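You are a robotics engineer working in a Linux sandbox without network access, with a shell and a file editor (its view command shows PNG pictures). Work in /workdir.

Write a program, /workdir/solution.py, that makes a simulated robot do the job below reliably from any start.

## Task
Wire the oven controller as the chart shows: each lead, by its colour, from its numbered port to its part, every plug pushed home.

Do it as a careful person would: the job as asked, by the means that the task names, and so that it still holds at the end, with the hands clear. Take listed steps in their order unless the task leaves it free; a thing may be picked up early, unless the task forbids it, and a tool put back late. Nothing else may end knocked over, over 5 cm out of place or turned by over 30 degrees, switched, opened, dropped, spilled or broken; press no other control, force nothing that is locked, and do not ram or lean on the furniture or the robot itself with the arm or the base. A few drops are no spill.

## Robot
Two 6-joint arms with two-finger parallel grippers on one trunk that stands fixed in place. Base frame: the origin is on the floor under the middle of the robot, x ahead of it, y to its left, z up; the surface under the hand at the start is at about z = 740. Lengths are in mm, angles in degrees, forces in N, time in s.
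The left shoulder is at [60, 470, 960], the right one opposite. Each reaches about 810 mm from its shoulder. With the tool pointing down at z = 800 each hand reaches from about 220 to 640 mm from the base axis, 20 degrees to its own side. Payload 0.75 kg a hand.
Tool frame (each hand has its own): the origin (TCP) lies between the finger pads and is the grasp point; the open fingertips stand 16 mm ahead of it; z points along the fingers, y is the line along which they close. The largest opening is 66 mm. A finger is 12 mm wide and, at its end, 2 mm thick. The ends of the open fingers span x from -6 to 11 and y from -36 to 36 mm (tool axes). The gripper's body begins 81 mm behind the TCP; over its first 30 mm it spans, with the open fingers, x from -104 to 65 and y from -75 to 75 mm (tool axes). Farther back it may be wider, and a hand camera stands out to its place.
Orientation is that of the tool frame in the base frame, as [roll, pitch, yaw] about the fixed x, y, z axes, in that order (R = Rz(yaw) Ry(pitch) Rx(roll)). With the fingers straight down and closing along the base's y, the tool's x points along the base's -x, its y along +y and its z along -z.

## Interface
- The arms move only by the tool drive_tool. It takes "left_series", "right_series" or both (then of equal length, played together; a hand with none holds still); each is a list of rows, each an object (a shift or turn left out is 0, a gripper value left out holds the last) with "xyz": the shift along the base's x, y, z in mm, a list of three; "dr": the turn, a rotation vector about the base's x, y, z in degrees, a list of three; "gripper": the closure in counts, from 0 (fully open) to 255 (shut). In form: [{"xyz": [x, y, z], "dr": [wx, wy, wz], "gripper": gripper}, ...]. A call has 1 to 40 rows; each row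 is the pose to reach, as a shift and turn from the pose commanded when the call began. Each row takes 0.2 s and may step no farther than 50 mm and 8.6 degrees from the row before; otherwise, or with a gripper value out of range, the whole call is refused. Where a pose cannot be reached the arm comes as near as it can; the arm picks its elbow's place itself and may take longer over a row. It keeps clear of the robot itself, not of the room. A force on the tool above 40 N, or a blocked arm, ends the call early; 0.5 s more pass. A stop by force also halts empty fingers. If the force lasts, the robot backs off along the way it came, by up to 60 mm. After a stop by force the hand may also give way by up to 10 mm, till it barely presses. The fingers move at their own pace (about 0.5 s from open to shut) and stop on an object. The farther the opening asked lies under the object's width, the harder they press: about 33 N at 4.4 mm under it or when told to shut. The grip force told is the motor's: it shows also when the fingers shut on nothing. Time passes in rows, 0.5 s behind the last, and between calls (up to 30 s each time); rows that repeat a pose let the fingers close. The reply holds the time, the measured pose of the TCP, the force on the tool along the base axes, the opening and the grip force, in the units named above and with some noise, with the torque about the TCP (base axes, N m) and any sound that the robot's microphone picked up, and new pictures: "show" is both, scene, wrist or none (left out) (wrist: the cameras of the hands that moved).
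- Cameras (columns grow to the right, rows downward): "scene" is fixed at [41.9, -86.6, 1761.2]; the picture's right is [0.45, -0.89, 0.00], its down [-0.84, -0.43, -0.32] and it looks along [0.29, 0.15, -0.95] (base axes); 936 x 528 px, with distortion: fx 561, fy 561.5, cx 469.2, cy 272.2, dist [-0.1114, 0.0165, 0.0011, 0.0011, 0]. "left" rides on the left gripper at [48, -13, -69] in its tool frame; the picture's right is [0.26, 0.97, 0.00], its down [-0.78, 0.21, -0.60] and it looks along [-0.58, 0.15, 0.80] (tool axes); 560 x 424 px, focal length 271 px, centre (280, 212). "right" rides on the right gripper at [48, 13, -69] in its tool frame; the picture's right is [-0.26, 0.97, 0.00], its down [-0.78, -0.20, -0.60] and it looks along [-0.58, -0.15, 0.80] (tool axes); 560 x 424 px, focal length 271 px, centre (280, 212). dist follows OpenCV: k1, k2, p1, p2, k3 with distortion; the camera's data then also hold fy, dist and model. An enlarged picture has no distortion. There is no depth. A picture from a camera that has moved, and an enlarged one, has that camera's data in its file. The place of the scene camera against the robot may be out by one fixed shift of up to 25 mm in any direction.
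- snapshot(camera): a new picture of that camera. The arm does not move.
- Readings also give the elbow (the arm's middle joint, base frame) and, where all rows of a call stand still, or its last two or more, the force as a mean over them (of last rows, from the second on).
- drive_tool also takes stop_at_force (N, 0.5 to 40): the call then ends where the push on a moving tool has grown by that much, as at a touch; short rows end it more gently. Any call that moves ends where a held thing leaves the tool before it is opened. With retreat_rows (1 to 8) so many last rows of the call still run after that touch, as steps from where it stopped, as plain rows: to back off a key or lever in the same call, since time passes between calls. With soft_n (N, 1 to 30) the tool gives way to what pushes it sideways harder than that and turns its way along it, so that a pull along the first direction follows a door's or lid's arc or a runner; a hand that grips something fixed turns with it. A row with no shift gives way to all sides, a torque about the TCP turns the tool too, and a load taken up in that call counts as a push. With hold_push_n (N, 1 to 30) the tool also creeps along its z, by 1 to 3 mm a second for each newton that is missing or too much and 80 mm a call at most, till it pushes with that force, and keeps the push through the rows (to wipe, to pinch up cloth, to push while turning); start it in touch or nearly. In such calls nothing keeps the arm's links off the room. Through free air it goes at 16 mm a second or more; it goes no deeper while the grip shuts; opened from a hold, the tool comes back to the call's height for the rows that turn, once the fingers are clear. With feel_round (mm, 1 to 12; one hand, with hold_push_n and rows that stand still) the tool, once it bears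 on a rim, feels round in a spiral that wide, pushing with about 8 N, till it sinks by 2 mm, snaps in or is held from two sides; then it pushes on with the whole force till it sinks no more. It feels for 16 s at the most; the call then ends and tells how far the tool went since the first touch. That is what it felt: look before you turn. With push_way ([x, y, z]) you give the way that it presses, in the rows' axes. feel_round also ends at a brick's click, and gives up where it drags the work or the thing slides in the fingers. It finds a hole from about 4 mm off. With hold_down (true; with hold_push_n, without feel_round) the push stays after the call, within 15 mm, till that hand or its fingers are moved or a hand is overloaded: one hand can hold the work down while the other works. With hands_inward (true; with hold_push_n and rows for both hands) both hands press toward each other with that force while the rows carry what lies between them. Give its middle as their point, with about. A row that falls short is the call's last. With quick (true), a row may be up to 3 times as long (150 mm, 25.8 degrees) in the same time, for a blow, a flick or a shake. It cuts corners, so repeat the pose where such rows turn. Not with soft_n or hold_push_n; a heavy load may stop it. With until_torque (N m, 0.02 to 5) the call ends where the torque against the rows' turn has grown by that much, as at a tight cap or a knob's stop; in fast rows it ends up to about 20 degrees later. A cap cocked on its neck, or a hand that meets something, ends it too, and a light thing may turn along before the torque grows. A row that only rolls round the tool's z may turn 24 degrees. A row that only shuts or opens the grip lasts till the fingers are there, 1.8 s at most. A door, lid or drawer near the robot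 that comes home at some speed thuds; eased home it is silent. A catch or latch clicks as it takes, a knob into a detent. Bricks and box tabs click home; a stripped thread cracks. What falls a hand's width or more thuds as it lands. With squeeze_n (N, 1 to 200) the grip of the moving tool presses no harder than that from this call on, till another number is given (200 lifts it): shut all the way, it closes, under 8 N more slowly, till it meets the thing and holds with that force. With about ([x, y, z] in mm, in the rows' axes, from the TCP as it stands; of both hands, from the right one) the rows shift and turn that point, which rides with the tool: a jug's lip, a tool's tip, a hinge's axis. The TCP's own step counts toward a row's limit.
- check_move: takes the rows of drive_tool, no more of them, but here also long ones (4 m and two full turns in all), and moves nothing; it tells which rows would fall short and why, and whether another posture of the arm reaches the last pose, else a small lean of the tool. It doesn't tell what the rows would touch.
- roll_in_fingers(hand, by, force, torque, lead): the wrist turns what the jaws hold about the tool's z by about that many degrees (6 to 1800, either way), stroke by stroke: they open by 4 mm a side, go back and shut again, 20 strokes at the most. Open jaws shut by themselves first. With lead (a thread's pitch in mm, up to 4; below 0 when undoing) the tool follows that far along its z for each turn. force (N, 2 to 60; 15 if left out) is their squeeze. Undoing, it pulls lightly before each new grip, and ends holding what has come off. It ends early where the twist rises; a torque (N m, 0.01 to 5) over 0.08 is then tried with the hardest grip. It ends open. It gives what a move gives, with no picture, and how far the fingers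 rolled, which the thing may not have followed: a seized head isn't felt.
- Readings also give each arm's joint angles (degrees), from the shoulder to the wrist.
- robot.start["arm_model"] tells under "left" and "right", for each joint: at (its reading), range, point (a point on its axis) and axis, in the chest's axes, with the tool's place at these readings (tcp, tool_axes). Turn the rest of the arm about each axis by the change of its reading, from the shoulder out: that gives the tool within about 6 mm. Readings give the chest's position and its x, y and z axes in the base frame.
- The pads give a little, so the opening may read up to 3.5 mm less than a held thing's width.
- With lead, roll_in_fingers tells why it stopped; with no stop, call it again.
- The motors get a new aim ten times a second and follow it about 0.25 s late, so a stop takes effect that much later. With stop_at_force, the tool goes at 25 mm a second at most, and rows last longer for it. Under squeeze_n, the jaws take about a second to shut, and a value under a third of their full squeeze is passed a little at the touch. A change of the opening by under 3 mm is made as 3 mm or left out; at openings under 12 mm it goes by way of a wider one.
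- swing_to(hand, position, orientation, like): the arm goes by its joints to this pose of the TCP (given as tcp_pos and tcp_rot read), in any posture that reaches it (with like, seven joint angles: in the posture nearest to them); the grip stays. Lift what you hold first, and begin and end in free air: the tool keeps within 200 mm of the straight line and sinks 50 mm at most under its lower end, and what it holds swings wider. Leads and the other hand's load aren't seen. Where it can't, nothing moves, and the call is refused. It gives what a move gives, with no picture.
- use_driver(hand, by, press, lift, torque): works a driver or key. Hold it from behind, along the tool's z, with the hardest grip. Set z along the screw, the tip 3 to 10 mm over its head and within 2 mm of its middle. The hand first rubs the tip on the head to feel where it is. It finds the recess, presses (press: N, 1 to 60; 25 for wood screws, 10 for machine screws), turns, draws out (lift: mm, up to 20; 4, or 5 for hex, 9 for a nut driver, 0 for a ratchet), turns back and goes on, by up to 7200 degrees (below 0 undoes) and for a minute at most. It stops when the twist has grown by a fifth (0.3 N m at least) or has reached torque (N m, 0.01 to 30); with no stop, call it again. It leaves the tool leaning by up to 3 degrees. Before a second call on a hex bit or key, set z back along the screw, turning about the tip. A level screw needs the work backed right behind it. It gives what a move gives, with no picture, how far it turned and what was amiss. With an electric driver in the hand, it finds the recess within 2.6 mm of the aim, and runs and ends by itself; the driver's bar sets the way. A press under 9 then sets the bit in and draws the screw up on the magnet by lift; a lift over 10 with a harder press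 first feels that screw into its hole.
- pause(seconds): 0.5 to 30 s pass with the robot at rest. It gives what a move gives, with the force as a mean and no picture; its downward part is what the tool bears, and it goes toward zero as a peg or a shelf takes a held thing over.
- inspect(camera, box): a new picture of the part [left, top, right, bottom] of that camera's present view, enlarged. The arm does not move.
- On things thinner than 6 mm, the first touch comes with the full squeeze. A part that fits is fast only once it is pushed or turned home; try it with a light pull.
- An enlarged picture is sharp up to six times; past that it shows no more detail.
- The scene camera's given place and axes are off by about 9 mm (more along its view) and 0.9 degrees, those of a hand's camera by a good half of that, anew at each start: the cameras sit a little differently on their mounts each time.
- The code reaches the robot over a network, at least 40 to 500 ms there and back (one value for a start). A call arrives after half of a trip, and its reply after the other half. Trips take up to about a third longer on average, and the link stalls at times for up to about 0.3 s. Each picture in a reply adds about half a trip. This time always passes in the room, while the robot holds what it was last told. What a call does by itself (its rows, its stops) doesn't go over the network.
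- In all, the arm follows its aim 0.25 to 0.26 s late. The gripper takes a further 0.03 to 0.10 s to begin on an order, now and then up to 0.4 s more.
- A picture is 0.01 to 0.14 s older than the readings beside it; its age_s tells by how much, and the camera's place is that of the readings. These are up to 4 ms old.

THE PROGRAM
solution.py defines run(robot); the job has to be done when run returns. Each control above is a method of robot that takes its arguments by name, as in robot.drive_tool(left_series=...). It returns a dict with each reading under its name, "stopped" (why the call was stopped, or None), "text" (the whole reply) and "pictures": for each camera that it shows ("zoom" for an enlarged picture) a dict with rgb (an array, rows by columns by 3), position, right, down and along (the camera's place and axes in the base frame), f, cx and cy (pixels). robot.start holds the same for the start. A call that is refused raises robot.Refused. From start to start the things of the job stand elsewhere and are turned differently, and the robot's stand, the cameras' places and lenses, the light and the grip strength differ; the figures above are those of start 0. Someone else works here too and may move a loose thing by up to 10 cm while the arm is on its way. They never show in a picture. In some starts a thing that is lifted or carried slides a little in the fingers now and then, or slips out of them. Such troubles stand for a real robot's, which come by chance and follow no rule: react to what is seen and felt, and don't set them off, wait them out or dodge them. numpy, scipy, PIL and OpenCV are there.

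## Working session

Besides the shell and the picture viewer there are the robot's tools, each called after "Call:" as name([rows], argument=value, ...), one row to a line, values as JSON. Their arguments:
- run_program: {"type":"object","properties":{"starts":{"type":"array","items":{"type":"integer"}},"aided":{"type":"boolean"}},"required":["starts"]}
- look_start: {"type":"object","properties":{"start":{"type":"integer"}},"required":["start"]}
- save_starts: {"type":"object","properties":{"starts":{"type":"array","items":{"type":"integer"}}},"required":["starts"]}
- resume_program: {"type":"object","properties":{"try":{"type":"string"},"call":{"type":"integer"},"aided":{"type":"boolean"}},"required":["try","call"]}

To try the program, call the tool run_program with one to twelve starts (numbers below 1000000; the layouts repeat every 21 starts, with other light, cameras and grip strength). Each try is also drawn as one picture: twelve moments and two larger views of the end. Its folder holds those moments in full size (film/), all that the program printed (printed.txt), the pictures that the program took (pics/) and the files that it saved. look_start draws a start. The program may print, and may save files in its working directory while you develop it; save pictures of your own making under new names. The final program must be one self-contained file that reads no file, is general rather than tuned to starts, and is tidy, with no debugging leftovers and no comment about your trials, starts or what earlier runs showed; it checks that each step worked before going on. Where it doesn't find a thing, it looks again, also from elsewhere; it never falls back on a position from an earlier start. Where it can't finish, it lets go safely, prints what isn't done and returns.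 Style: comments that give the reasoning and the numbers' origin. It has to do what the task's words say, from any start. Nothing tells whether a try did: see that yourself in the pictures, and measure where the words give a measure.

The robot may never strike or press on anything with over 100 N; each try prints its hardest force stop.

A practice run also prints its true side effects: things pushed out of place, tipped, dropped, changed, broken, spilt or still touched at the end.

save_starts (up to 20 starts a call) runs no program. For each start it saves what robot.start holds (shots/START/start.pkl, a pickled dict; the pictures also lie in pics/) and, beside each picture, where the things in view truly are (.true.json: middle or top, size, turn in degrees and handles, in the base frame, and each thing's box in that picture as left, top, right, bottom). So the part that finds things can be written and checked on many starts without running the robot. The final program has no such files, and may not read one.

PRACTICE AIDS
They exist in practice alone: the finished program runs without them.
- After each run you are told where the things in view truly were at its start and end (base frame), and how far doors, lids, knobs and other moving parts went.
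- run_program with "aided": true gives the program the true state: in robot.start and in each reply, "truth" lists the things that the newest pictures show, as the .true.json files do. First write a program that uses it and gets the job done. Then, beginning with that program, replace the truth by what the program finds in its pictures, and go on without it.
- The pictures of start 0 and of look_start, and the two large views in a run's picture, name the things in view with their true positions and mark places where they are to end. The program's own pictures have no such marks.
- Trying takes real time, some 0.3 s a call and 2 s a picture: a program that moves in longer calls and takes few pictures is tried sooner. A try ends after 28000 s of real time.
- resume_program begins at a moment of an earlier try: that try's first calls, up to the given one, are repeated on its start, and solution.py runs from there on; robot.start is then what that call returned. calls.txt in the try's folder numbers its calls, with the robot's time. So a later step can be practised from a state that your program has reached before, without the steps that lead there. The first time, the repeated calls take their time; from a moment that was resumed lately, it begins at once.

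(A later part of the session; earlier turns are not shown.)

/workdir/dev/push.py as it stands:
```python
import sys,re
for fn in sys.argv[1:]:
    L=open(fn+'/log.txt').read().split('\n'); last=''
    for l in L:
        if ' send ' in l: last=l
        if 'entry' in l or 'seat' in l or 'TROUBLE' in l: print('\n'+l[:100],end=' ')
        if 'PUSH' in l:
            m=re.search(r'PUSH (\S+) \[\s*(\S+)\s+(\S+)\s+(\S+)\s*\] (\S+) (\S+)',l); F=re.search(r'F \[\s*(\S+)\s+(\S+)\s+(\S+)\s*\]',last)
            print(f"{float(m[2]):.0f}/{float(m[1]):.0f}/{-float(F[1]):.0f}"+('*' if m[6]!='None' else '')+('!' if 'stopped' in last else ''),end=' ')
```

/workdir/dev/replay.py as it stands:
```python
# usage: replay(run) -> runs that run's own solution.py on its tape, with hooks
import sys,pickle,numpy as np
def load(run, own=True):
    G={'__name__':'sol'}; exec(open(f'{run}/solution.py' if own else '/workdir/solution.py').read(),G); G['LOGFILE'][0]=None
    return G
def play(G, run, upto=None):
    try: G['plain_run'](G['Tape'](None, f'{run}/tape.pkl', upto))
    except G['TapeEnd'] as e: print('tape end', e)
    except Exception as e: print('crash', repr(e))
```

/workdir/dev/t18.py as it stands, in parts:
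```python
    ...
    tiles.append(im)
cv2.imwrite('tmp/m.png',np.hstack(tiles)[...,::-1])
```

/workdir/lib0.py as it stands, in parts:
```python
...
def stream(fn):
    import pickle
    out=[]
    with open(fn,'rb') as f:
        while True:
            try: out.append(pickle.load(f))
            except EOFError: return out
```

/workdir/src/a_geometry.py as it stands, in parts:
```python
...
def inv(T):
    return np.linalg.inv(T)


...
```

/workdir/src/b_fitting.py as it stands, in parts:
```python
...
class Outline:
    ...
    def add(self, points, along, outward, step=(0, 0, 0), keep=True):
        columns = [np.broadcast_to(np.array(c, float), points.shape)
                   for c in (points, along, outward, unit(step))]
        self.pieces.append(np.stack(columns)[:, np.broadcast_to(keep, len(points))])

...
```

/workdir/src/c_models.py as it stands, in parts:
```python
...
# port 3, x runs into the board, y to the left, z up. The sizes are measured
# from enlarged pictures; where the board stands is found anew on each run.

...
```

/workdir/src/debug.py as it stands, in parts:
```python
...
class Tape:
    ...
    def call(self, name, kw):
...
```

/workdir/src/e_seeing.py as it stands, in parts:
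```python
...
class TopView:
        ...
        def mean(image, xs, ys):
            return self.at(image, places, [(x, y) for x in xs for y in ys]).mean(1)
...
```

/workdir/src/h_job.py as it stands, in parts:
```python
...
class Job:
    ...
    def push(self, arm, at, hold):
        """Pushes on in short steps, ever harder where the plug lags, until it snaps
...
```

View /workdir/tmp/k.png

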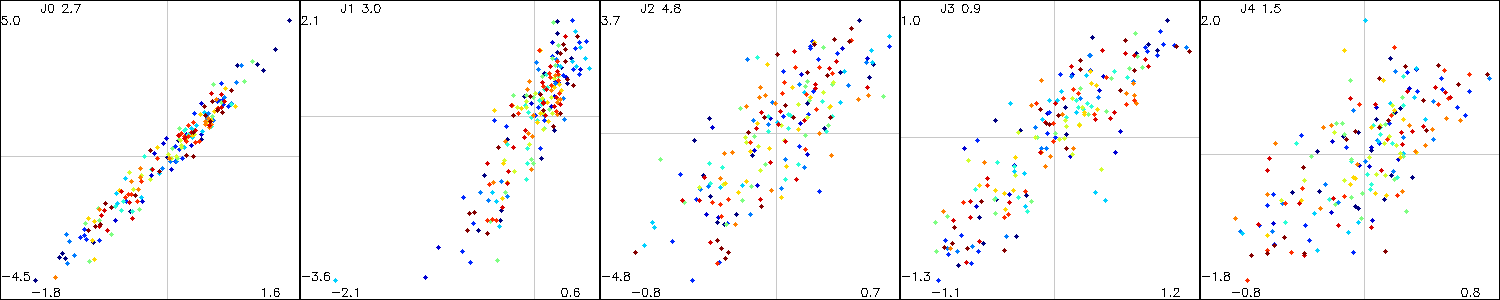

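```bash
cd /workdir && cat > dev/t24.py <<'E'
import pickle,numpy as np,sys
np.set_printoptions(suppress=True,precision=1,linewidth=220)
D=pickle.load(open('tmp/sends.pkl','rb')); groups=[];g=[]
for d in D:
    if isinstance(d['push'],float) and not d['stopped']: g.append(d)
    else:
        if len(g)>9: groups.append(g)
        g=[]
for k,g in enumerate(groups):
    x=np.array([d['tool'][0,3] for d in g]); x=x-x[0]+1; adv=np.r_[0,np.diff(x)]
    dq=np.array([d['q']-d['q0'] for d in g]); main=np.sign(dq.sum(0)); ok=(dq*main>0.03)[:,:3].all(1)
    F=np.array([d['F'] for d in g]); sel=ok&(x<10.5)
    free=np.median(F[sel],0) if sel.any() else F[0]
    print(g[0]['run'][-7:],g[0]['side'],g[0]['tool'][1,3].round(),'free',free,sel.sum(),'|',' '.join(f"{a:.0f}{'' if o else '?'}:({f[0]:.0f},{f[1]:.0f},{f[2]:.0f})" for a,o,f in zip(x,ok,F-free) if a>10))
E
python3 dev/t24.py
```

```text
start11 right -43.0 free [ -9.9 -14.5   3.5] 3 | 11:(-4,-0,0) 12:(-6,-3,2) 12:(-9,1,1) 17:(-8,3,-3) 19:(-13,-3,-0) 19?:(-14,-2,2) 20?:(-19,-3,-0) 20:(-15,5,1) 22:(-20,-1,-2) 23:(-20,1,1) 26:(-22,-2,-2) 26?:(-21,0,-1) 29:(-22,-0,-2)
start11 left 183.0 free [-11.5   9.3   4.7] 3 | 11:(-7,3,3) 12:(-3,0,-5) 14:(-8,3,5) 14?:(-14,6,5) 18:(-4,-2,-7) 19:(-9,-0,3) 20?:(-18,5,5) 20?:(-18,3,5)
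start11 right -194.0 free [-10.5  -9.    4.2] 7 | 10:(-3,-2,1) 11:(-4,-2,-0) 14:(-6,0,-1) 16:(-6,1,-1) 18:(-9,-1,-2) 18:(-14,-6,2) 19?:(-4,6,3) 20:(-19,-4,2) 20:(-16,2,2) 22:(-18,0,-2) 25:(-20,-2,-3) 28:(-15,2,-2) 30:(-21,-3,-3)
start11 left 1.0 free [-11.5  14.6   3. ] 1 | 11:(-0,2,-0) 14:(-1,2,-0) 15?:(-4,4,-0) 17:(-5,4,2) 18:(-6,5,1) 19?:(-4,1,1) 20:(-8,3,0) 22:(-12,7,2) 22?:(-14,9,4) 22?:(-5,-7,3) 23?:(1,-19,4) 26:(-16,2,-0) 27:(-16,3,-1) 30:(-15,4,-1) 32:(-17,6,-0)
start11 right -300.0 free [-11.2  -6.    2.7] 3 | 11:(-4,-0,3) 15:(-4,0,1) 18:(-7,0,2) 19:(-10,-1,3) 20?:(-17,-2,6) 20:(-16,1,5) 20?:(-18,2,4) 24:(-15,-0,0) 26:(-17,-1,-2) 29:(-17,1,-1)
start11 left 40.0 free [-10.1  13.3   3.2] 3 | 11:(-4,1,0) 14:(-4,1,1) 16:(-4,1,1) 18:(-5,2,2) 18:(-7,4,3) 20:(-11,4,3) 21:(-11,6,3) 24:(-8,-4,0) 26:(-12,2,-0) 28:(-11,0,0) 29:(-11,0,1)
_start0 right -43.0 free [-11.7 -13.3   3.4] 5 | 10:(-3,-0,0) 12:(0,4,1) 15:(-5,-1,-0) 17:(-6,-2,-1) 18:(-8,-1,-0) 19:(-9,-4,-1) 19:(-13,-2,-1) 21:(-8,5,-0) 22?:(-10,2,-2) 24:(-14,-2,-2) 27:(-14,-2,-5) 30:(-15,1,-4)
_start0 left 184.0 free [-10.6   8.1   3.2] 3 | 11:(-0,0,1) 14:(-3,2,1) 18:(-2,1,2) 20:(-5,2,2) 21:(-7,3,4) 23:(-10,3,4) 25:(-7,1,3) 26:(-9,3,2) 28?:(-10,1,1) 31:(-10,2,1)
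_start0 left 3.0 free [-9.6 11.6  4. ] 2 | 11:(-2,2,-1) 14:(-5,5,0) 17:(-6,5,0) 19:(-8,8,2) 20:(-9,8,2) 21:(-10,7,1) 22:(-16,10,3) 25:(-6,-8,-2) 27:(-13,4,-1) 29:(-14,4,-2) 32:(-14,5,-0)
_start3 right -43.0 free [-10.4 -11.9   3.8] 6 | 11:(-5,-4,2) 12:(-9,-5,3) 15:(-3,2,0) 16:(-6,-1,-2) 18:(-8,-2,0) 18:(-10,-5,1) 19:(-13,-5,2) 19?:(-18,-4,1) 20?:(-16,1,4)
_start3 left 185.0 free [-12.2   8.3   4. ] 4 | 10:(-1,0,1) 12?:(-2,2,1) 14:(-3,1,1) 17:(-3,2,1) 18:(-6,3,3) 19?:(-9,5,4) 20:(-10,4,6) 20:(-14,4,4) 23:(-13,2,1) 27:(-11,2,-2) 29:(-11,2,-2) 31:(-17,5,0)
_start3 left 80.0 free [-11.   12.8   2.9] 4 | 11:(1,-2,1) 11:(-0,-3,2) 14:(-5,1,0) 15:(-4,0,0) 17:(-6,1,2) 18:(-6,1,1) 19:(-8,3,2) 20:(-12,4,2) 22:(-15,3,2) 23:(-10,-3,2) 24?:(-13,2,1) 26:(-12,-2,-0) 28:(-17,5,-0) 29:(-15,0,0) 31:(-15,2,1)
_start3 right -196.0 free [-10.9  -8.7   4.2] 4 | 11:(1,1,1) 13:(-4,-2,1) 13:(-4,-1,3) 16:(-6,-2,0) 17:(-7,-0,-1) 18:(-8,-1,0) 20:(-8,1,1) 20?:(-9,-2,2) 21:(-18,-4,4) 22:(-21,-5,3) 24:(-19,-2,-0) 27:(-20,-3,-0) 30:(-19,-4,-1) 31:(-19,-2,-1)
```

```bash
cd /workdir && cat > dev/pics.py <<'E'
# pics.py run cols scale call... : montage of tape pictures (nearest picture at or after the call), hand pictures turned upright
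import sys,pickle,cv2,numpy as np; sys.path.insert(0,'.'); from lib0 import stream
T=stream(sys.argv[1]+'/tape.pkl'); cols,sc=int(sys.argv[2]),float(sys.argv[3]); ims=[]
for n in map(int,sys.argv[4:]):
    while not T[n][2]['pictures']: n+=1
    k,p=next(iter(T[n][2]['pictures'].items())); im=cv2.imdecode(p['rgb'],1)[...,::-1]
    if k!='scene': im=im[::-1,::-1]
    im=cv2.resize(np.ascontiguousarray(im),(int(560*sc),int(560*sc*im.shape[0]/im.shape[1])),interpolation=cv2.INTER_CUBIC if sc*560>im.shape[1] else cv2.INTER_AREA)
    cv2.putText(im,f'{n} {k}',(5,15),0,.5,(0,255,255),1); ims.append(im)
H=max(i.shape[0] for i in ims);W=ims[0].shape[1]; M=np.zeros(((len(ims)+cols-1)//cols*H,cols*W,3),np.uint8)
for k,i in enumerate(ims): M[k//cols*H:k//cols*H+i.shape[0],k%cols*W:k%cols*W+W]=i
cv2.imwrite('tmp/m.png',M)
E
python3 dev/pics.py runs/011_start11 3 0.9 111 183 246 365 396 398; sed -n '/^\[394 /,$p' runs/011_start11/log.txt | grep -v -E "miss|blob" | cut -c1-220; ls runs/011_start11/film
```

```text
[394 518s] picture left 271
[394 518s] locate left [ 0.06 -0.04 -0.01  0.38  0.34 -0.39] 115 0.93 True
[394 518s] plugs w[-83.  79.  22.] w[-83. 114.  13.]
[394 518s] barrel green [-6.61  0.46  0.68] [ 0.29 -0.05 -0.21  0.48  0.89] 70 1.0
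[394 518s] seat FONTE 10.32
[394 518s] MOVE white [-83.3   79.21  22.15] left (30, 0) [-210. -132.  -25.] 5.54
[395 521s] send left 8 [-93.25 101.5  116.11] q [47. 34. 79. -3. 68.  3.] lag [ 0.59 -0.02  0.17 -0.36 -0.13  0.17] F [-11.1  13.4  -0.1] 65.9 
[396 521s] picture left 271
[396 521s] locate left [-0.03  0.1   0.01 -0.05 -0.09 -0.02] 196 0.85 True
[396 521s] plugs w[-83.  79.  21.] w[-83. 115.  13.]
[396 521s] MOVE white [-83.35  79.08  20.77] left (30, 0) [-210. -132.  -25.] 5.54
[396 521s] along [0.21 0.2  0.19 0.19 0.18 0.16 0.16 0.15 0.14 0.12 0.12 0.1  0.1 ]
[397 525s] send left 13 [-83.67  78.05  65.2 ] q [ 59.  40.  85. -40.  55. 103.] lag [-0.01 -0.02  0.01  0.69 -0.44 -0.47] F [-7.8 13.3  2.7] 28.2 
[398 525s] picture left 271
[398 525s] locate left [-0.12  0.02 -0.08 -0.65 -0.39  0.52] 68 0.86 True
[398 525s] hover [-0.96 -0.05  0.95  0.51 -1.15] 68 0.69
[399 526s] send left 2 [-82.48  79.01  32.37] q [ 58.  44.  85. -41.  53. 105.] lag [-0.28 -0.24  0.27  0.79 -1.15 -0.42] F [-7.7 11.3  5.1] 28.2 
[400 527s] send left 2 [-83.11  77.23  19.89] q [ 58.  46.  85. -41.  51. 106.] lag [ 0.01 -0.1   1.12  0.5  -0.74 -0.07] F [ 2.3 -3.4  4.5] 28.2 
[401 528s] send left 1 [-83.01  77.15  19.68] q [ 58.  46.  85. -41.  51. 106.] lag [-0.02 -0.16  1.16  0.63 -0.76 -0.36] F [ 1.6 -3.9  5.6] 12.5 
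[401 528s] at grasp [-0.41 -0.03 -0.15  0.53 -1.89  0.75] 12.5
[402 530s] send left 3 [-84.88  81.41  56.67] q [ 58.  41.  85. -39.  55. 103.] lag [-0.05 -2.58  0.55  0.93 -0.24 -0.67] F [  9.5 -12.3 -11.1] 12.5 
[403 532s] send left 13 [-98.61  30.59  88.42] q [ 61.  40.  80. -34.  54.  86.] lag [ 13.25  11.65 -11.94   5.57 -17.24 -15.04] F [ 7.6 -8.2 -2.9] 12.8 stopped in row 8 (left hand): the force on the tool passed its limi
[404 534s] send left 1 [-98.53  31.5   88.5 ] q [ 61.  39.  80. -34.  54.  86.] lag [ 0.01  0.06 -0.13  0.16 -0.08 -0.21] F [-2.   4.9 -0.2] 21.8 
[405 536s] send left 3 [-114.44   25.95  147.95] q [ 63.  33.  80. -31.  60.  83.] lag [-0.49 -0.97 -0.22  0.07 -0.14 -0.03] F [ 0.  -0.2 -7.1] 21.8 
[405 536s] TROUBLE stopped in row 8 (left hand): the force on the tool passed its limit at 40 N (the readings are from after the stop); the commanded pose is now the measured one
00_0s.png
01_25s.png
02_54s.png
03_83s.png
04_104s.png
05_138s.png
06_173s.png
07_215s.png
08_271s.png
09_354s.png
10_443s.png
11_536s.png
```

View /workdir/tmp/m.png

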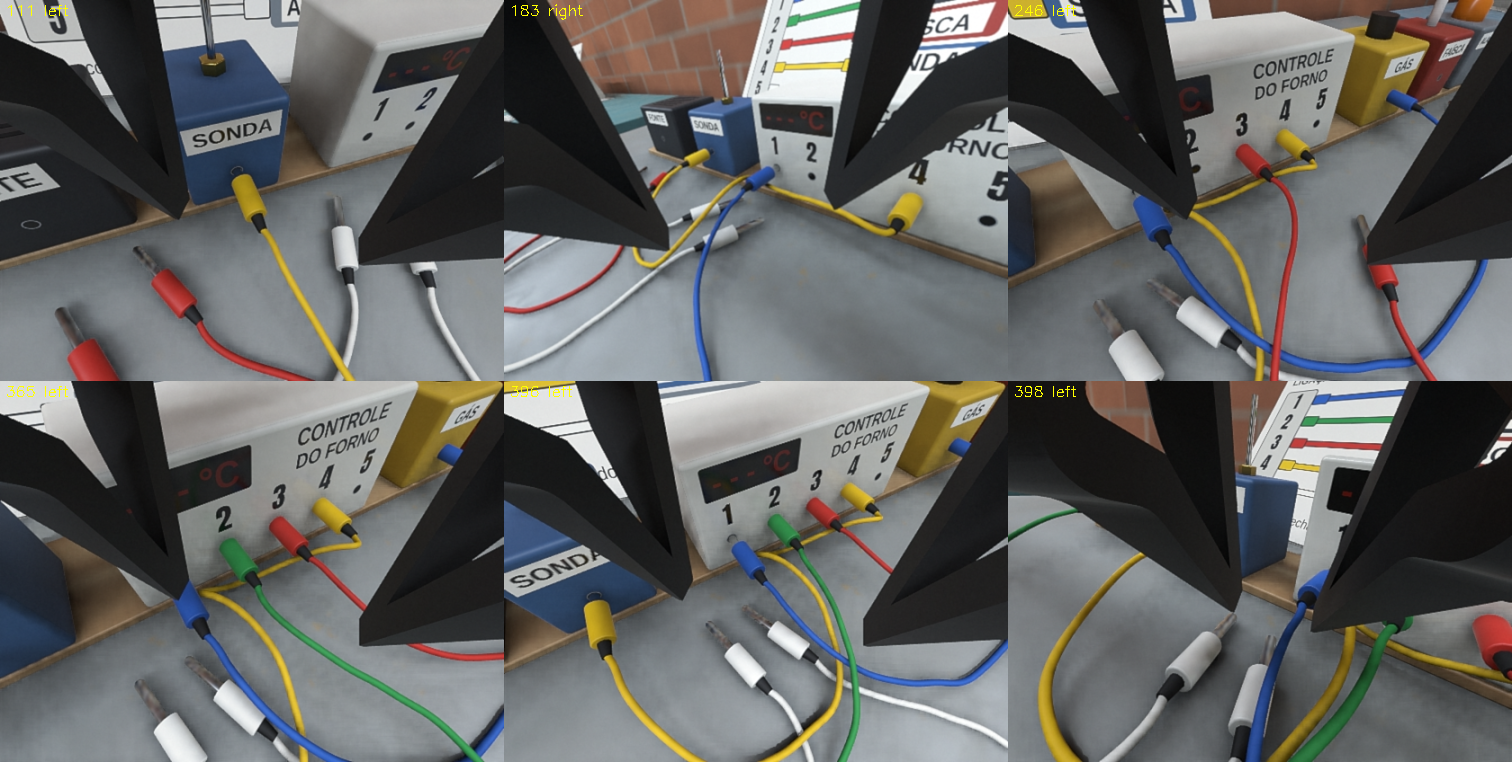

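```bash
cd /workdir && sed -n '/^\[172 /,$p' runs/011_start3/log.txt | grep -v -E "miss|locate|picture" | cut -c1-200; echo; grep -E "MOVE|along" runs/011_start0/log.txt | cut -c1-150; sed -n '/^\[186 /,$p' runs/011_start0/log.txt | cut -c1-200; python3 dev/pics.py runs/011_start3 3 0.9 173 176 181 186 189 193
```

```text
[172 231s]   blob blue [   6.   -186.44   -3.18] 1.2 [ 0.28 -1.83  0.18  0.53 -0.72] 35 0.35
[172 231s] plugs w[-52. 147.  23.] r[-58. 320.  -7.] w[-81. 183.  33.] g[ -68. -326.  -12.] g[ -78. -376.  -12.] r[-51. 371.  -8.]
[172 231s] barrel blue [ 2.82  0.63 -0.42] [ 0.2   0.26  0.07 -0.51  1.07] 70 1.0
[172 231s] seat GAS 0.98
[172 231s] MOVE white [-52.44 147.33  23.03] left (30, 0) [-210. -100.    0.] 5.79
[173 234s] send right 9 [-194.3  -450.48  232.08] q [  8. -20. 128.   2.  71.  10.] lag [ 0.12 -0.47  2.39 -1.4  -1.98  0.46] F [12.1  2.   0.6] 66.1 
[174 237s] send left 9 [-75.37 165.88 103.2 ] q [37. 30. 89.  3. 63.  0.] lag [ 0.46  0.79 -1.46 -0.83  0.47  0.01] F [-13.3  10.2   0.3] 65.5 
[175 237s]   blob blue [ 7.02 54.03  0.25] 1.08 [ 0.76  0.75  0.48 -0.61 -1.46] 34 0.34
[175 237s]   blob white [-49.51 147.27  18.68] 1.7 [-2.14  1.3   0.28  5.9   1.82] 90 0.87
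[175 237s]   blob white [-79.84 181.66  28.48] 1.53 [-0.54  0.93 -0.08 -1.05 -1.55] 82 0.8
[175 237s] plugs w[-52. 148.  25.] w[-81. 182.  27.] r[-58. 320.  -7.] g[ -68. -326.  -12.] g[ -78. -376.  -12.] r[-51. 371.  -8.]
[175 237s] MOVE white [-51.95 147.82  24.58] left (30, 0) [-210. -100.    0.] 5.79
[175 237s] along [0. 0. 0. 0. 0. 0. 0. 0. 0. 0. 0. 0. 0.]
[176 241s] send left 13 [-56.51 142.5   66.01] q [ 50.  35.  95. -38.  49. 103.] lag [-0.1   0.85 -1.46  0.6   0.45 -0.6 ] F [-9.3 11.4  3.8] 27.5 
[177 241s] hover [-0.63 -0.22  0.47 -1.61 -0.41] 84 0.87
[178 242s] send left 2 [-58.29 148.07  32.01] q [ 49.  38.  97. -40.  45. 106.] lag [-0.35  0.97 -0.84  0.97  0.06 -1.55] F [ 1.3 -2.9  4.1] 27.5 
[179 244s] send left 2 [-57.69 146.13  31.81] q [ 49.  39.  96. -40.  45. 105.] lag [-0.09  0.8  -1.59  1.02  0.38 -1.45] F [-9.1 12.3  4. ] 27.5 
[180 245s] send left 2 [-57.44 143.89  19.75] q [ 49.  40.  96. -41.  43. 106.] lag [-0.25  0.93 -1.59  0.78  0.25 -1.11] F [-6.8  7.   5.1] 27.5 
[181 246s] send left 1 [-57.23 143.43  19.75] q [ 49.  40.  96. -41.  44. 106.] lag [-0.24  0.85 -1.38  0.54  0.14 -0.95] F [-10.5  11.3   6. ] 12.5 
[181 246s] at grasp [-0.24  0.04 -0.15  0.03 -1.95  0.81] 12.5
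[182 247s] send left 3 [-57.33 144.27  59.88] q [ 49.  35.  96. -37.  48. 102.] lag [-0.44 -1.63 -0.56  0.91  0.29 -1.26] F [  8.9 -11.   -8. ] 12.5 
[183 250s] send left 12 [-214.73  -95.92   42.52] q [ 76.  51.  69. -33.  50. 101.] lag [-0.11  0.54 -0.73  0.45  0.14 -0.66] F [ 1.6 -2.2  4.6] 12.5 
[184 250s] barrel white [-3.05  0.96  1.18] [ 3.44  0.08 -1.48  0.08 -0.63] 39 0.68
[185 252s] send left 3 [-214.84  -98.72   22.16] q [ 76.  53.  68. -34.  48. 102.] lag [-0.2   0.32 -1.23  0.51  0.02 -0.71] F [-5.3 17.5  5. ] 12.5 
[186 258s] send left 1 [-215.18 -101.16   22.58] q [ 76.  53.  68. -34.  48. 103.] lag [-0.32  0.25 -1.16  1.01  0.51 -1.29] F [-1.5  3.5  5. ] 22.3 
[187 259s] send left 3 [-215.32 -100.87   53.77] q [ 76.  50.  68. -32.  50. 100.] lag [-0.24 -2.52 -0.6   0.63  0.44 -0.94] F [ 1.6 -8.8 -8. ] 22.3 
[188 263s] send left 16 [-237.32  -34.73  124.29] q [66. 34. 79.  4. 60.  0.] lag [-0.01  0.62 -1.   -0.61  0.09 -0.2 ] F [-7.1 14.4 -0.3] 65.8 
[189 263s]   blob red [-314.07 -149.71 -121.84] 1.04 [-3.15  1.95 -0.22  2.44  1.11] 10 0.11
[189 263s]   blob white [-206.79 -107.09  -39.11] 1.67 [-3.32  0.38 -0.33  1.36 -1.24] 95 0.96
[189 263s] plugs w[-209. -105.  -38.] w[-81. 182.  27.] r[-58. 320.  -7.] g[ -68. -326.  -12.] g[ -78. -376.  -12.] r[-51. 371.  -8.]
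[189 263s] MOVE white [-80.75 182.23  27.42] left (20, 0) [-210.  -20.    0.] 3.43
[190 266s] send left 8 [-97.26 194.49 128.32] q [ 36.  21. 100.   3.  59.   1.] lag [-0.02 -1.42  0.36 -0.82 -0.36 -0.03] F [ 12.6 -10.2  -4.8] 65.8 
[191 266s]   blob red [-55.34 320.95  -7.81] 1.7 [-2.55 -0.81 -0.81  0.35 -2.17] 92 0.91
[191 266s]   blob blue [ 9.1  51.91  0.58] 1.16 [ 0.65  0.21  0.59 -2.09 -1.49] 58 0.59
[191 266s]   blob white [-74.1  187.8   19.84] 1.69 [-1.36 -0.33  0.4  -3.61 -2.02] 79 0.78
[191 266s] plugs r[-58. 320.  -7.] w[-75. 187.  16.] w[-209. -105.  -38.] g[ -68. -326.  -12.] g[ -78. -376.  -12.] r[-51. 371.  -8.]
[191 266s] MOVE white [-75.27 187.03  16.22] left (20, 0) [-210.  -20.    0.] 3.44
[191 266s] along [0.22 0.22 0.22 0.23 0.23 0.23 0.22 0.22 0.22 0.21 0.21 0.21 0.2 ]
[192 270s] send left 11 [-75.16 188.47  60.01] q [ 43.  28. 107. -25.  39.  81.] lag [ 0.03  0.97 -1.35 -0.04  0.24 -0.3 ] F [-8.2  9.1  4.5] 27.8 
[193 270s] hover [-0.59  0.22  1.82 -2.28 -8.98] 61 0.63
[194 272s] send left 2 [-72.67 187.68  33.38] q [ 42.  31. 107. -27.  35.  82.] lag [-0.34  0.95 -0.32  0.08 -0.09 -0.66] F [ 2.4 -3.6  5.3] 27.8 
[195 273s] send left 2 [-73.48 188.73  19.21] q [ 42.  33. 107. -29.  33.  84.] lag [-0.35  0.99 -0.46  0.15 -0.11 -0.51] F [ 1.2 -2.3  4.5] 27.8 
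[196 274s] send left 1 [-72.89 189.66  18.93] q [ 42.  33. 107. -30.  33.  84.] lag [-0.31  0.98 -0.64  0.83  0.1  -1.09] F [ 2.5 -3.4  6.2] 12.5 
[196 274s] at grasp [ 0.31 -0.24 -0.06  0.09  1.9   0.09] 12.5
[197 276s] send left 3 [-71.85 188.32  57.95] q [ 42.  28. 107. -25.  38.  79.] lag [-0.08 -1.7  -1.31  0.78  0.49 -1.11] F [  0.    2.4 -11. ] 12.5 
[198 279s] send left 11 [-181.22    0.49   38.45] q [ 67.  43.  82. -23.  53.  87.] lag [ 2.82  0.4  -1.    1.68 -0.59 -1.3 ] F [8.2 9.4 6. ] 12.8 
[199 280s] send left 1 [-207.66  -14.88   36.49] q [ 70.  43.  82. -21.  52.  86.] lag [-0.1   0.31 -0.98  0.38  0.21 -0.82] F [-1.3  4.6  3.2] 22.6 
[200 281s] send left 3 [-215.19  -14.74   82.92] q [ 71.  38.  82. -20.  58.  85.] lag [-0.15 -2.01 -1.22  0.84  0.37 -1.23] F [ 0.4  2.6 -7.5] 22.6 
[200 281s] TROUBLE the left arm fell short

[10 9s] MOVE yellow [ -89.78 -179.3    20.09] right (20, 0) [-192.   -4.    0.] 3.37
[12 13s] MOVE yellow [ -90.2  -179.04   21.28] right (15, 0) [-192.   -4.    0.] 3.41
[12 13s] along [0. 0. 0. 0. 0. 0. 0. 0. 0. 0. 0. 0. 0.]
[25 29s] MOVE yellow [ -71.52 -227.43   20.99] right (20, 0) port 4 1.4
[27 32s] MOVE yellow [ -75.36 -217.5   -29.15] right (30, 0) port 4 0.9
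[27 32s] along [0. 0. 0. 0. 0. 0. 0. 0. 0. 0. 0. 0. 0.]
[71 78s] MOVE yellow [-194.28   -0.7    35.95] left (25, 0) SONDA 0.27
[74 84s] MOVE yellow [-193.85    3.44   55.86] left (0, 0) [-174.  204.    0.] 2.56
[74 84s] along [0. 0. 0. 0. 0. 0. 0. 0. 0. 0. 0. 0. 0.]
[89 108s] MOVE yellow [-158.92  208.13   70.75] left (20, 0) SONDA 0.07
[91 109s] MOVE yellow [-158.73  207.71   69.64] left (25, 0) SONDA 0.0
[91 109s] along [0. 0. 0. 0. 0. 0. 0. 0. 0. 0. 0. 0. 0.]
[135 158s] MOVE red [-61.37 199.4   -0.74] left (15, 0) [-156.  -20.   25.] 3.56
[137 160s] MOVE red [-61.29 199.37  -0.86] left (15, 0) [-156.  -20.   25.] 3.56
[137 160s] along [0.   0.   0.   0.   0.   0.   0.   0.   0.   0.01 0.01 0.01 0.01]
[151 180s] MOVE red [-49.32 251.2    0.47] left (20, 0) port 3 1.07
[153 183s] MOVE red [-55.55 238.39  49.8 ] left (30, 0) port 3 0.82
[153 183s] along [0. 0. 0. 0. 0. 0. 0. 0. 0. 0. 0. 0. 0.]
[186 221s] picture left 271
[186 221s] locate left [-0.07  0.07  0.03  0.53 -0.16  0.16] 320 0.89 True
[186 221s]   blob red [ -25.36  -24.26 -165.82] 1.15 [-0.76  1.31  0.21 -0.98 -0.23] 19 0.21
[186 221s]   blob red [  7.93 -12.28  20.31] 0.92 [ 2.85 -2.98  0.55  4.21 -1.83] 27 0.27
[186 221s]   blob blue [-45.7  -73.13 -38.75] 1.21 [-1.75  0.1  -0.46 -1.85 -0.83] 40 0.41
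[186 221s]   blob yellow [ -27.04  -69.51 -175.24] 1.19 [ 2.49  2.94  0.81 -5.74 -3.49] 36 0.39
[186 221s]   blob yellow [ -70.28  -62.6  -167.58] 1.01 [ 3.14 -0.7  -0.14  0.56  1.  ] 15 0.22
[186 221s]   blob yellow [  7.92 -62.33 151.32] 1.08 [-1.43  3.13  0.62 -5.05 -4.07] 28 0.33
[186 221s]   blob white [-14.14 -52.97 104.41] 1.01 [-2.99 -1.78  0.31 -0.61  0.18] 27 0.31
[186 221s] plugs b[ -79. -104.  -36.] w[-97.  89.  -2.] w[-98. 142.   1.] g[ -95. -341.   29.] g[-121. -296.   29.]
[186 221s] barrel red [ 3.31  0.52 -0.17] [ 0.28 -0.18 -0.17  0.5   0.37] 70 1.0
[186 221s] seat port 3 0.41
```

View /workdir/tmp/m.png

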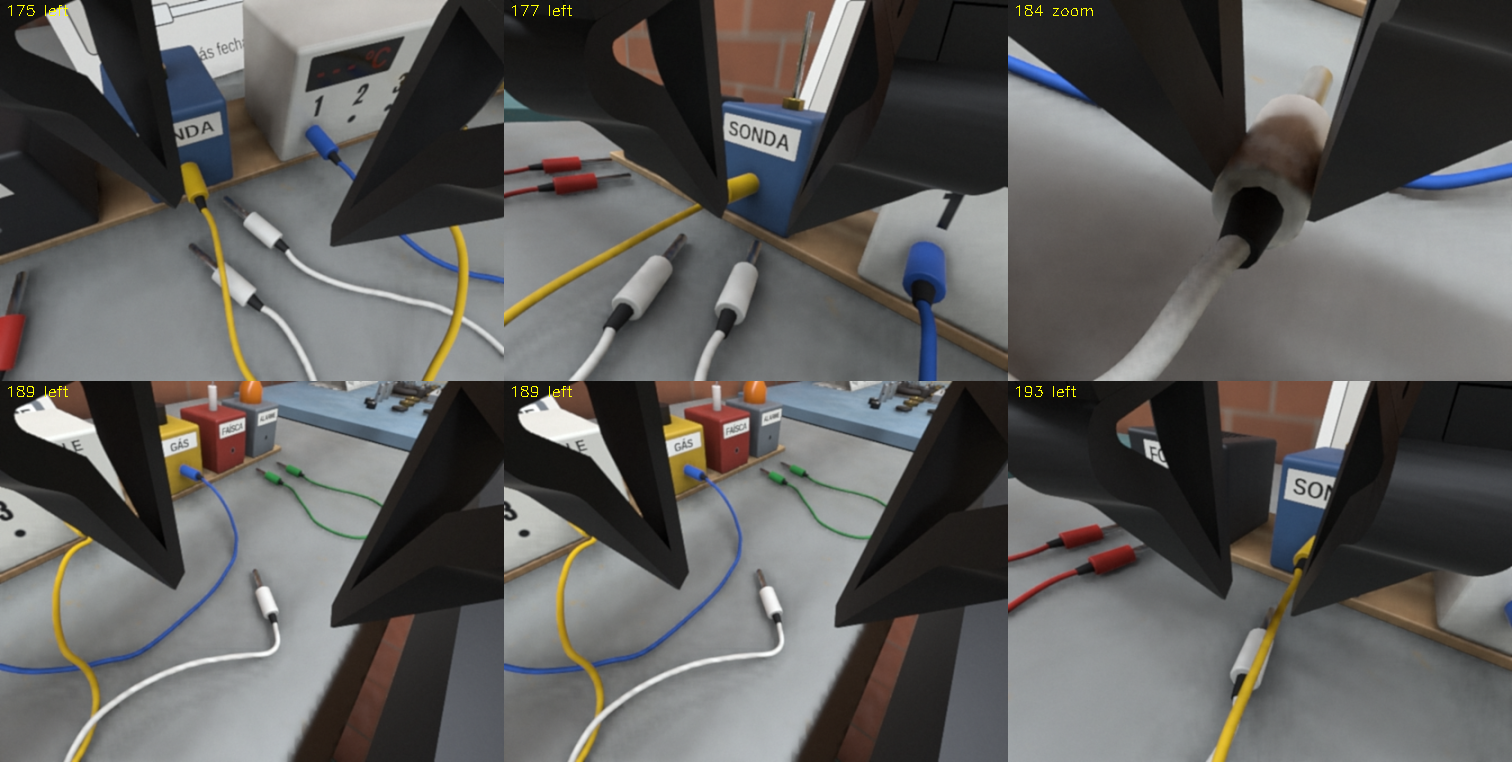

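```bash
cd /workdir
cat > dev/t25.py <<'E'
import pickle,numpy as np,sys
np.set_printoptions(suppress=True,precision=2,linewidth=220)
D=pickle.load(open('tmp/sends.pkl','rb'))
HALF=np.array([0.16, 1.0, 0.42, 0.27, 0.23, 0.05])
def test(dsig,g0,gq,gt,scat,verbose=False,dq=0.):
    res=[];cart=[];big=[]
    for run in sorted({d['run'] for d in D}):
      for side in ('left','right'):
        x=np.r_[np.zeros(12),HALF]; P=np.diag(np.r_[dsig,g0,0.25*HALF+.03]**2); n=0
        for d in [d for d in D if d['run']==run and d['side']==side]:
            if d['stopped']: P[:6,:6]+=np.diag(dsig**2); P[6:12,6:12]+=np.eye(6)*(.5**2 if dsig[3]<1 else 0); n=0; continue
            step=d['q']-d['q0']; tr=np.linalg.norm(step)
            if d['push'] is not None or tr>25 and 0: continue
            P[6:12,6:12]+=np.diag((gq**2+(gt*tr)**2)*np.ones(6)); P[:6,:6]+=np.diag((dq*np.array([.06,.06,.06,1,1,1]))**2)
            # only straight short moves have known ways
            if tr>22: continue
            w=np.sign(step); ok=np.abs(step)>0.12
            H=np.c_[np.linalg.inv(d['S']),np.eye(6),np.diag(w)][ok]; r=d['lag'][ok]-H@x; n+=1
            if n>3:
                e=np.full(6,np.nan); e[ok]=r; res.append(e); cart.append(d['S']@np.nan_to_num(e))
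            S=H@P@H.T+np.diag(scat[ok]**2); K=P@H.T@np.linalg.inv(S); x=x+K@np.clip(r,-3*np.sqrt(np.diag(S)),3*np.sqrt(np.diag(S))); P=P-K@H@P
        if verbose: print(run,side,x[:6],x[6:12],x[12:])
    return 1.48*np.nanmedian(np.abs(res),0), np.sqrt(np.mean(np.square(cart),0)),1.48*np.median(np.abs(cart),0),len(res)
sc=np.array([0.10, 0.13, 0.15, 0.3, 0.2, 0.35])
print(test(np.full(6,1e-3),np.ones(6),.04,.015,sc))
for gt in (.001,.003,.01):
  for dq in (0,.2,.5):
    print(gt,dq,test(np.array([.7,.7,.7,6,6,8]),np.full(6,.4),.01,gt,sc,gt==.003 and dq==.2,dq))
import glob
print(np.array([pickle.load(open(f'shots/{n}/start.pkl','rb'))['left_tcp_rot'] for n in range(0,20,3)]).tolist())
E
python3 dev/t25.py
```

```text
(array([0.17, 0.3 , 0.4 , 0.45, 0.33, 0.49]), array([0.53, 0.46, 0.45, 1.86, 2.2 , 3.37]), array([0.34, 0.28, 0.25, 1.11, 1.54, 2.28]), 150)
0.001 0 (array([0.19, 0.28, 0.43, 0.51, 0.41, 0.57]), array([0.48, 0.37, 0.42, 1.49, 1.87, 2.6 ]), array([0.37, 0.33, 0.3 , 1.03, 1.47, 1.83]), 150)
0.001 0.2 (array([0.17, 0.27, 0.38, 0.5 , 0.38, 0.57]), array([0.48, 0.37, 0.41, 1.42, 1.78, 2.54]), array([0.36, 0.34, 0.29, 1.1 , 1.37, 1.76]), 150)
0.001 0.5 (array([0.15, 0.26, 0.35, 0.53, 0.37, 0.62]), array([0.47, 0.37, 0.39, 1.4 , 1.71, 2.48]), array([0.36, 0.34, 0.29, 1.24, 1.33, 1.82]), 150)
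0.003 0 (array([0.17, 0.28, 0.41, 0.47, 0.37, 0.52]), array([0.45, 0.37, 0.39, 1.41, 1.8 , 2.34]), array([0.37, 0.3 , 0.27, 0.95, 1.5 , 2.  ]), 150)
runs/011_start0 left [  1.08   1.18   1.31  -0.06   1.5  -16.48] [-0.03 -2.39 -0.17  0.29 -0.41 -1.31] [0.1  1.14 0.37 0.13 0.09 0.06]
runs/011_start0 right [-1.29  0.54 -0.59  0.9  -2.29 -3.67] [-0.12 -1.   -0.63  0.46 -1.14 -0.56] [0.13 1.09 0.26 0.19 0.18 0.07]
runs/011_start11 left [ 0.44  0.23  1.02 -2.25  1.09 -7.67] [-0.31 -1.81 -0.25  0.58 -0.59 -1.63] [0.1  1.17 0.28 0.21 0.28 0.11]
runs/011_start11 right [ -1.16   0.95  -2.38  -4.66  -8.19 -21.06] [-0.37 -1.27 -0.77  0.97 -0.2  -3.89] [0.09 1.17 0.54 0.05 0.25 0.07]
runs/011_start3 left [ 0.31  0.16  0.83  3.62  2.8  -1.46] [ 0.26 -0.9  -0.25  0.27 -0.2  -0.92] [0.16 1.35 0.45 0.18 0.16 0.07]
runs/011_start3 right [ -1.32   0.53  -0.52  -2.7   -7.   -11.17] [ 0.17 -0.96 -0.78  0.8  -0.18 -0.89] [0.16 1.29 0.38 0.14 0.23 0.07]
0.003 0.2 (array([0.17, 0.28, 0.4 , 0.48, 0.36, 0.54]), array([0.45, 0.37, 0.38, 1.35, 1.74, 2.31]), array([0.35, 0.3 , 0.28, 0.97, 1.29, 1.93]), 150)
0.003 0.5 (array([0.17, 0.28, 0.39, 0.48, 0.35, 0.54]), array([0.44, 0.37, 0.37, 1.3 , 1.64, 2.29]), array([0.33, 0.26, 0.28, 1.05, 1.25, 1.71]), 150)
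0.01 0 (array([0.18, 0.28, 0.4 , 0.44, 0.36, 0.52]), array([0.44, 0.46, 0.39, 1.52, 1.83, 2.48]), array([0.35, 0.29, 0.27, 1.02, 1.49, 1.59]), 150)
0.01 0.2 (array([0.17, 0.28, 0.4 , 0.45, 0.36, 0.54]), array([0.43, 0.45, 0.39, 1.49, 1.77, 2.43]), array([0.34, 0.28, 0.26, 1.  , 1.48, 1.66]), 150)
0.01 0.5 (array([0.19, 0.27, 0.37, 0.47, 0.36, 0.52]), array([0.42, 0.44, 0.38, 1.45, 1.67, 2.38]), array([0.34, 0.26, 0.27, 0.98, 1.34, 1.97]), 150)
[[179.3, -0.5, -180.0], [179.4, -0.5, 179.9], [179.4, -0.4, -180.0], [179.7, -0.6, 179.9], [179.5, -0.2, 179.9], [179.5, -0.4, 179.9], [179.5, -0.4, -180.0]]
```

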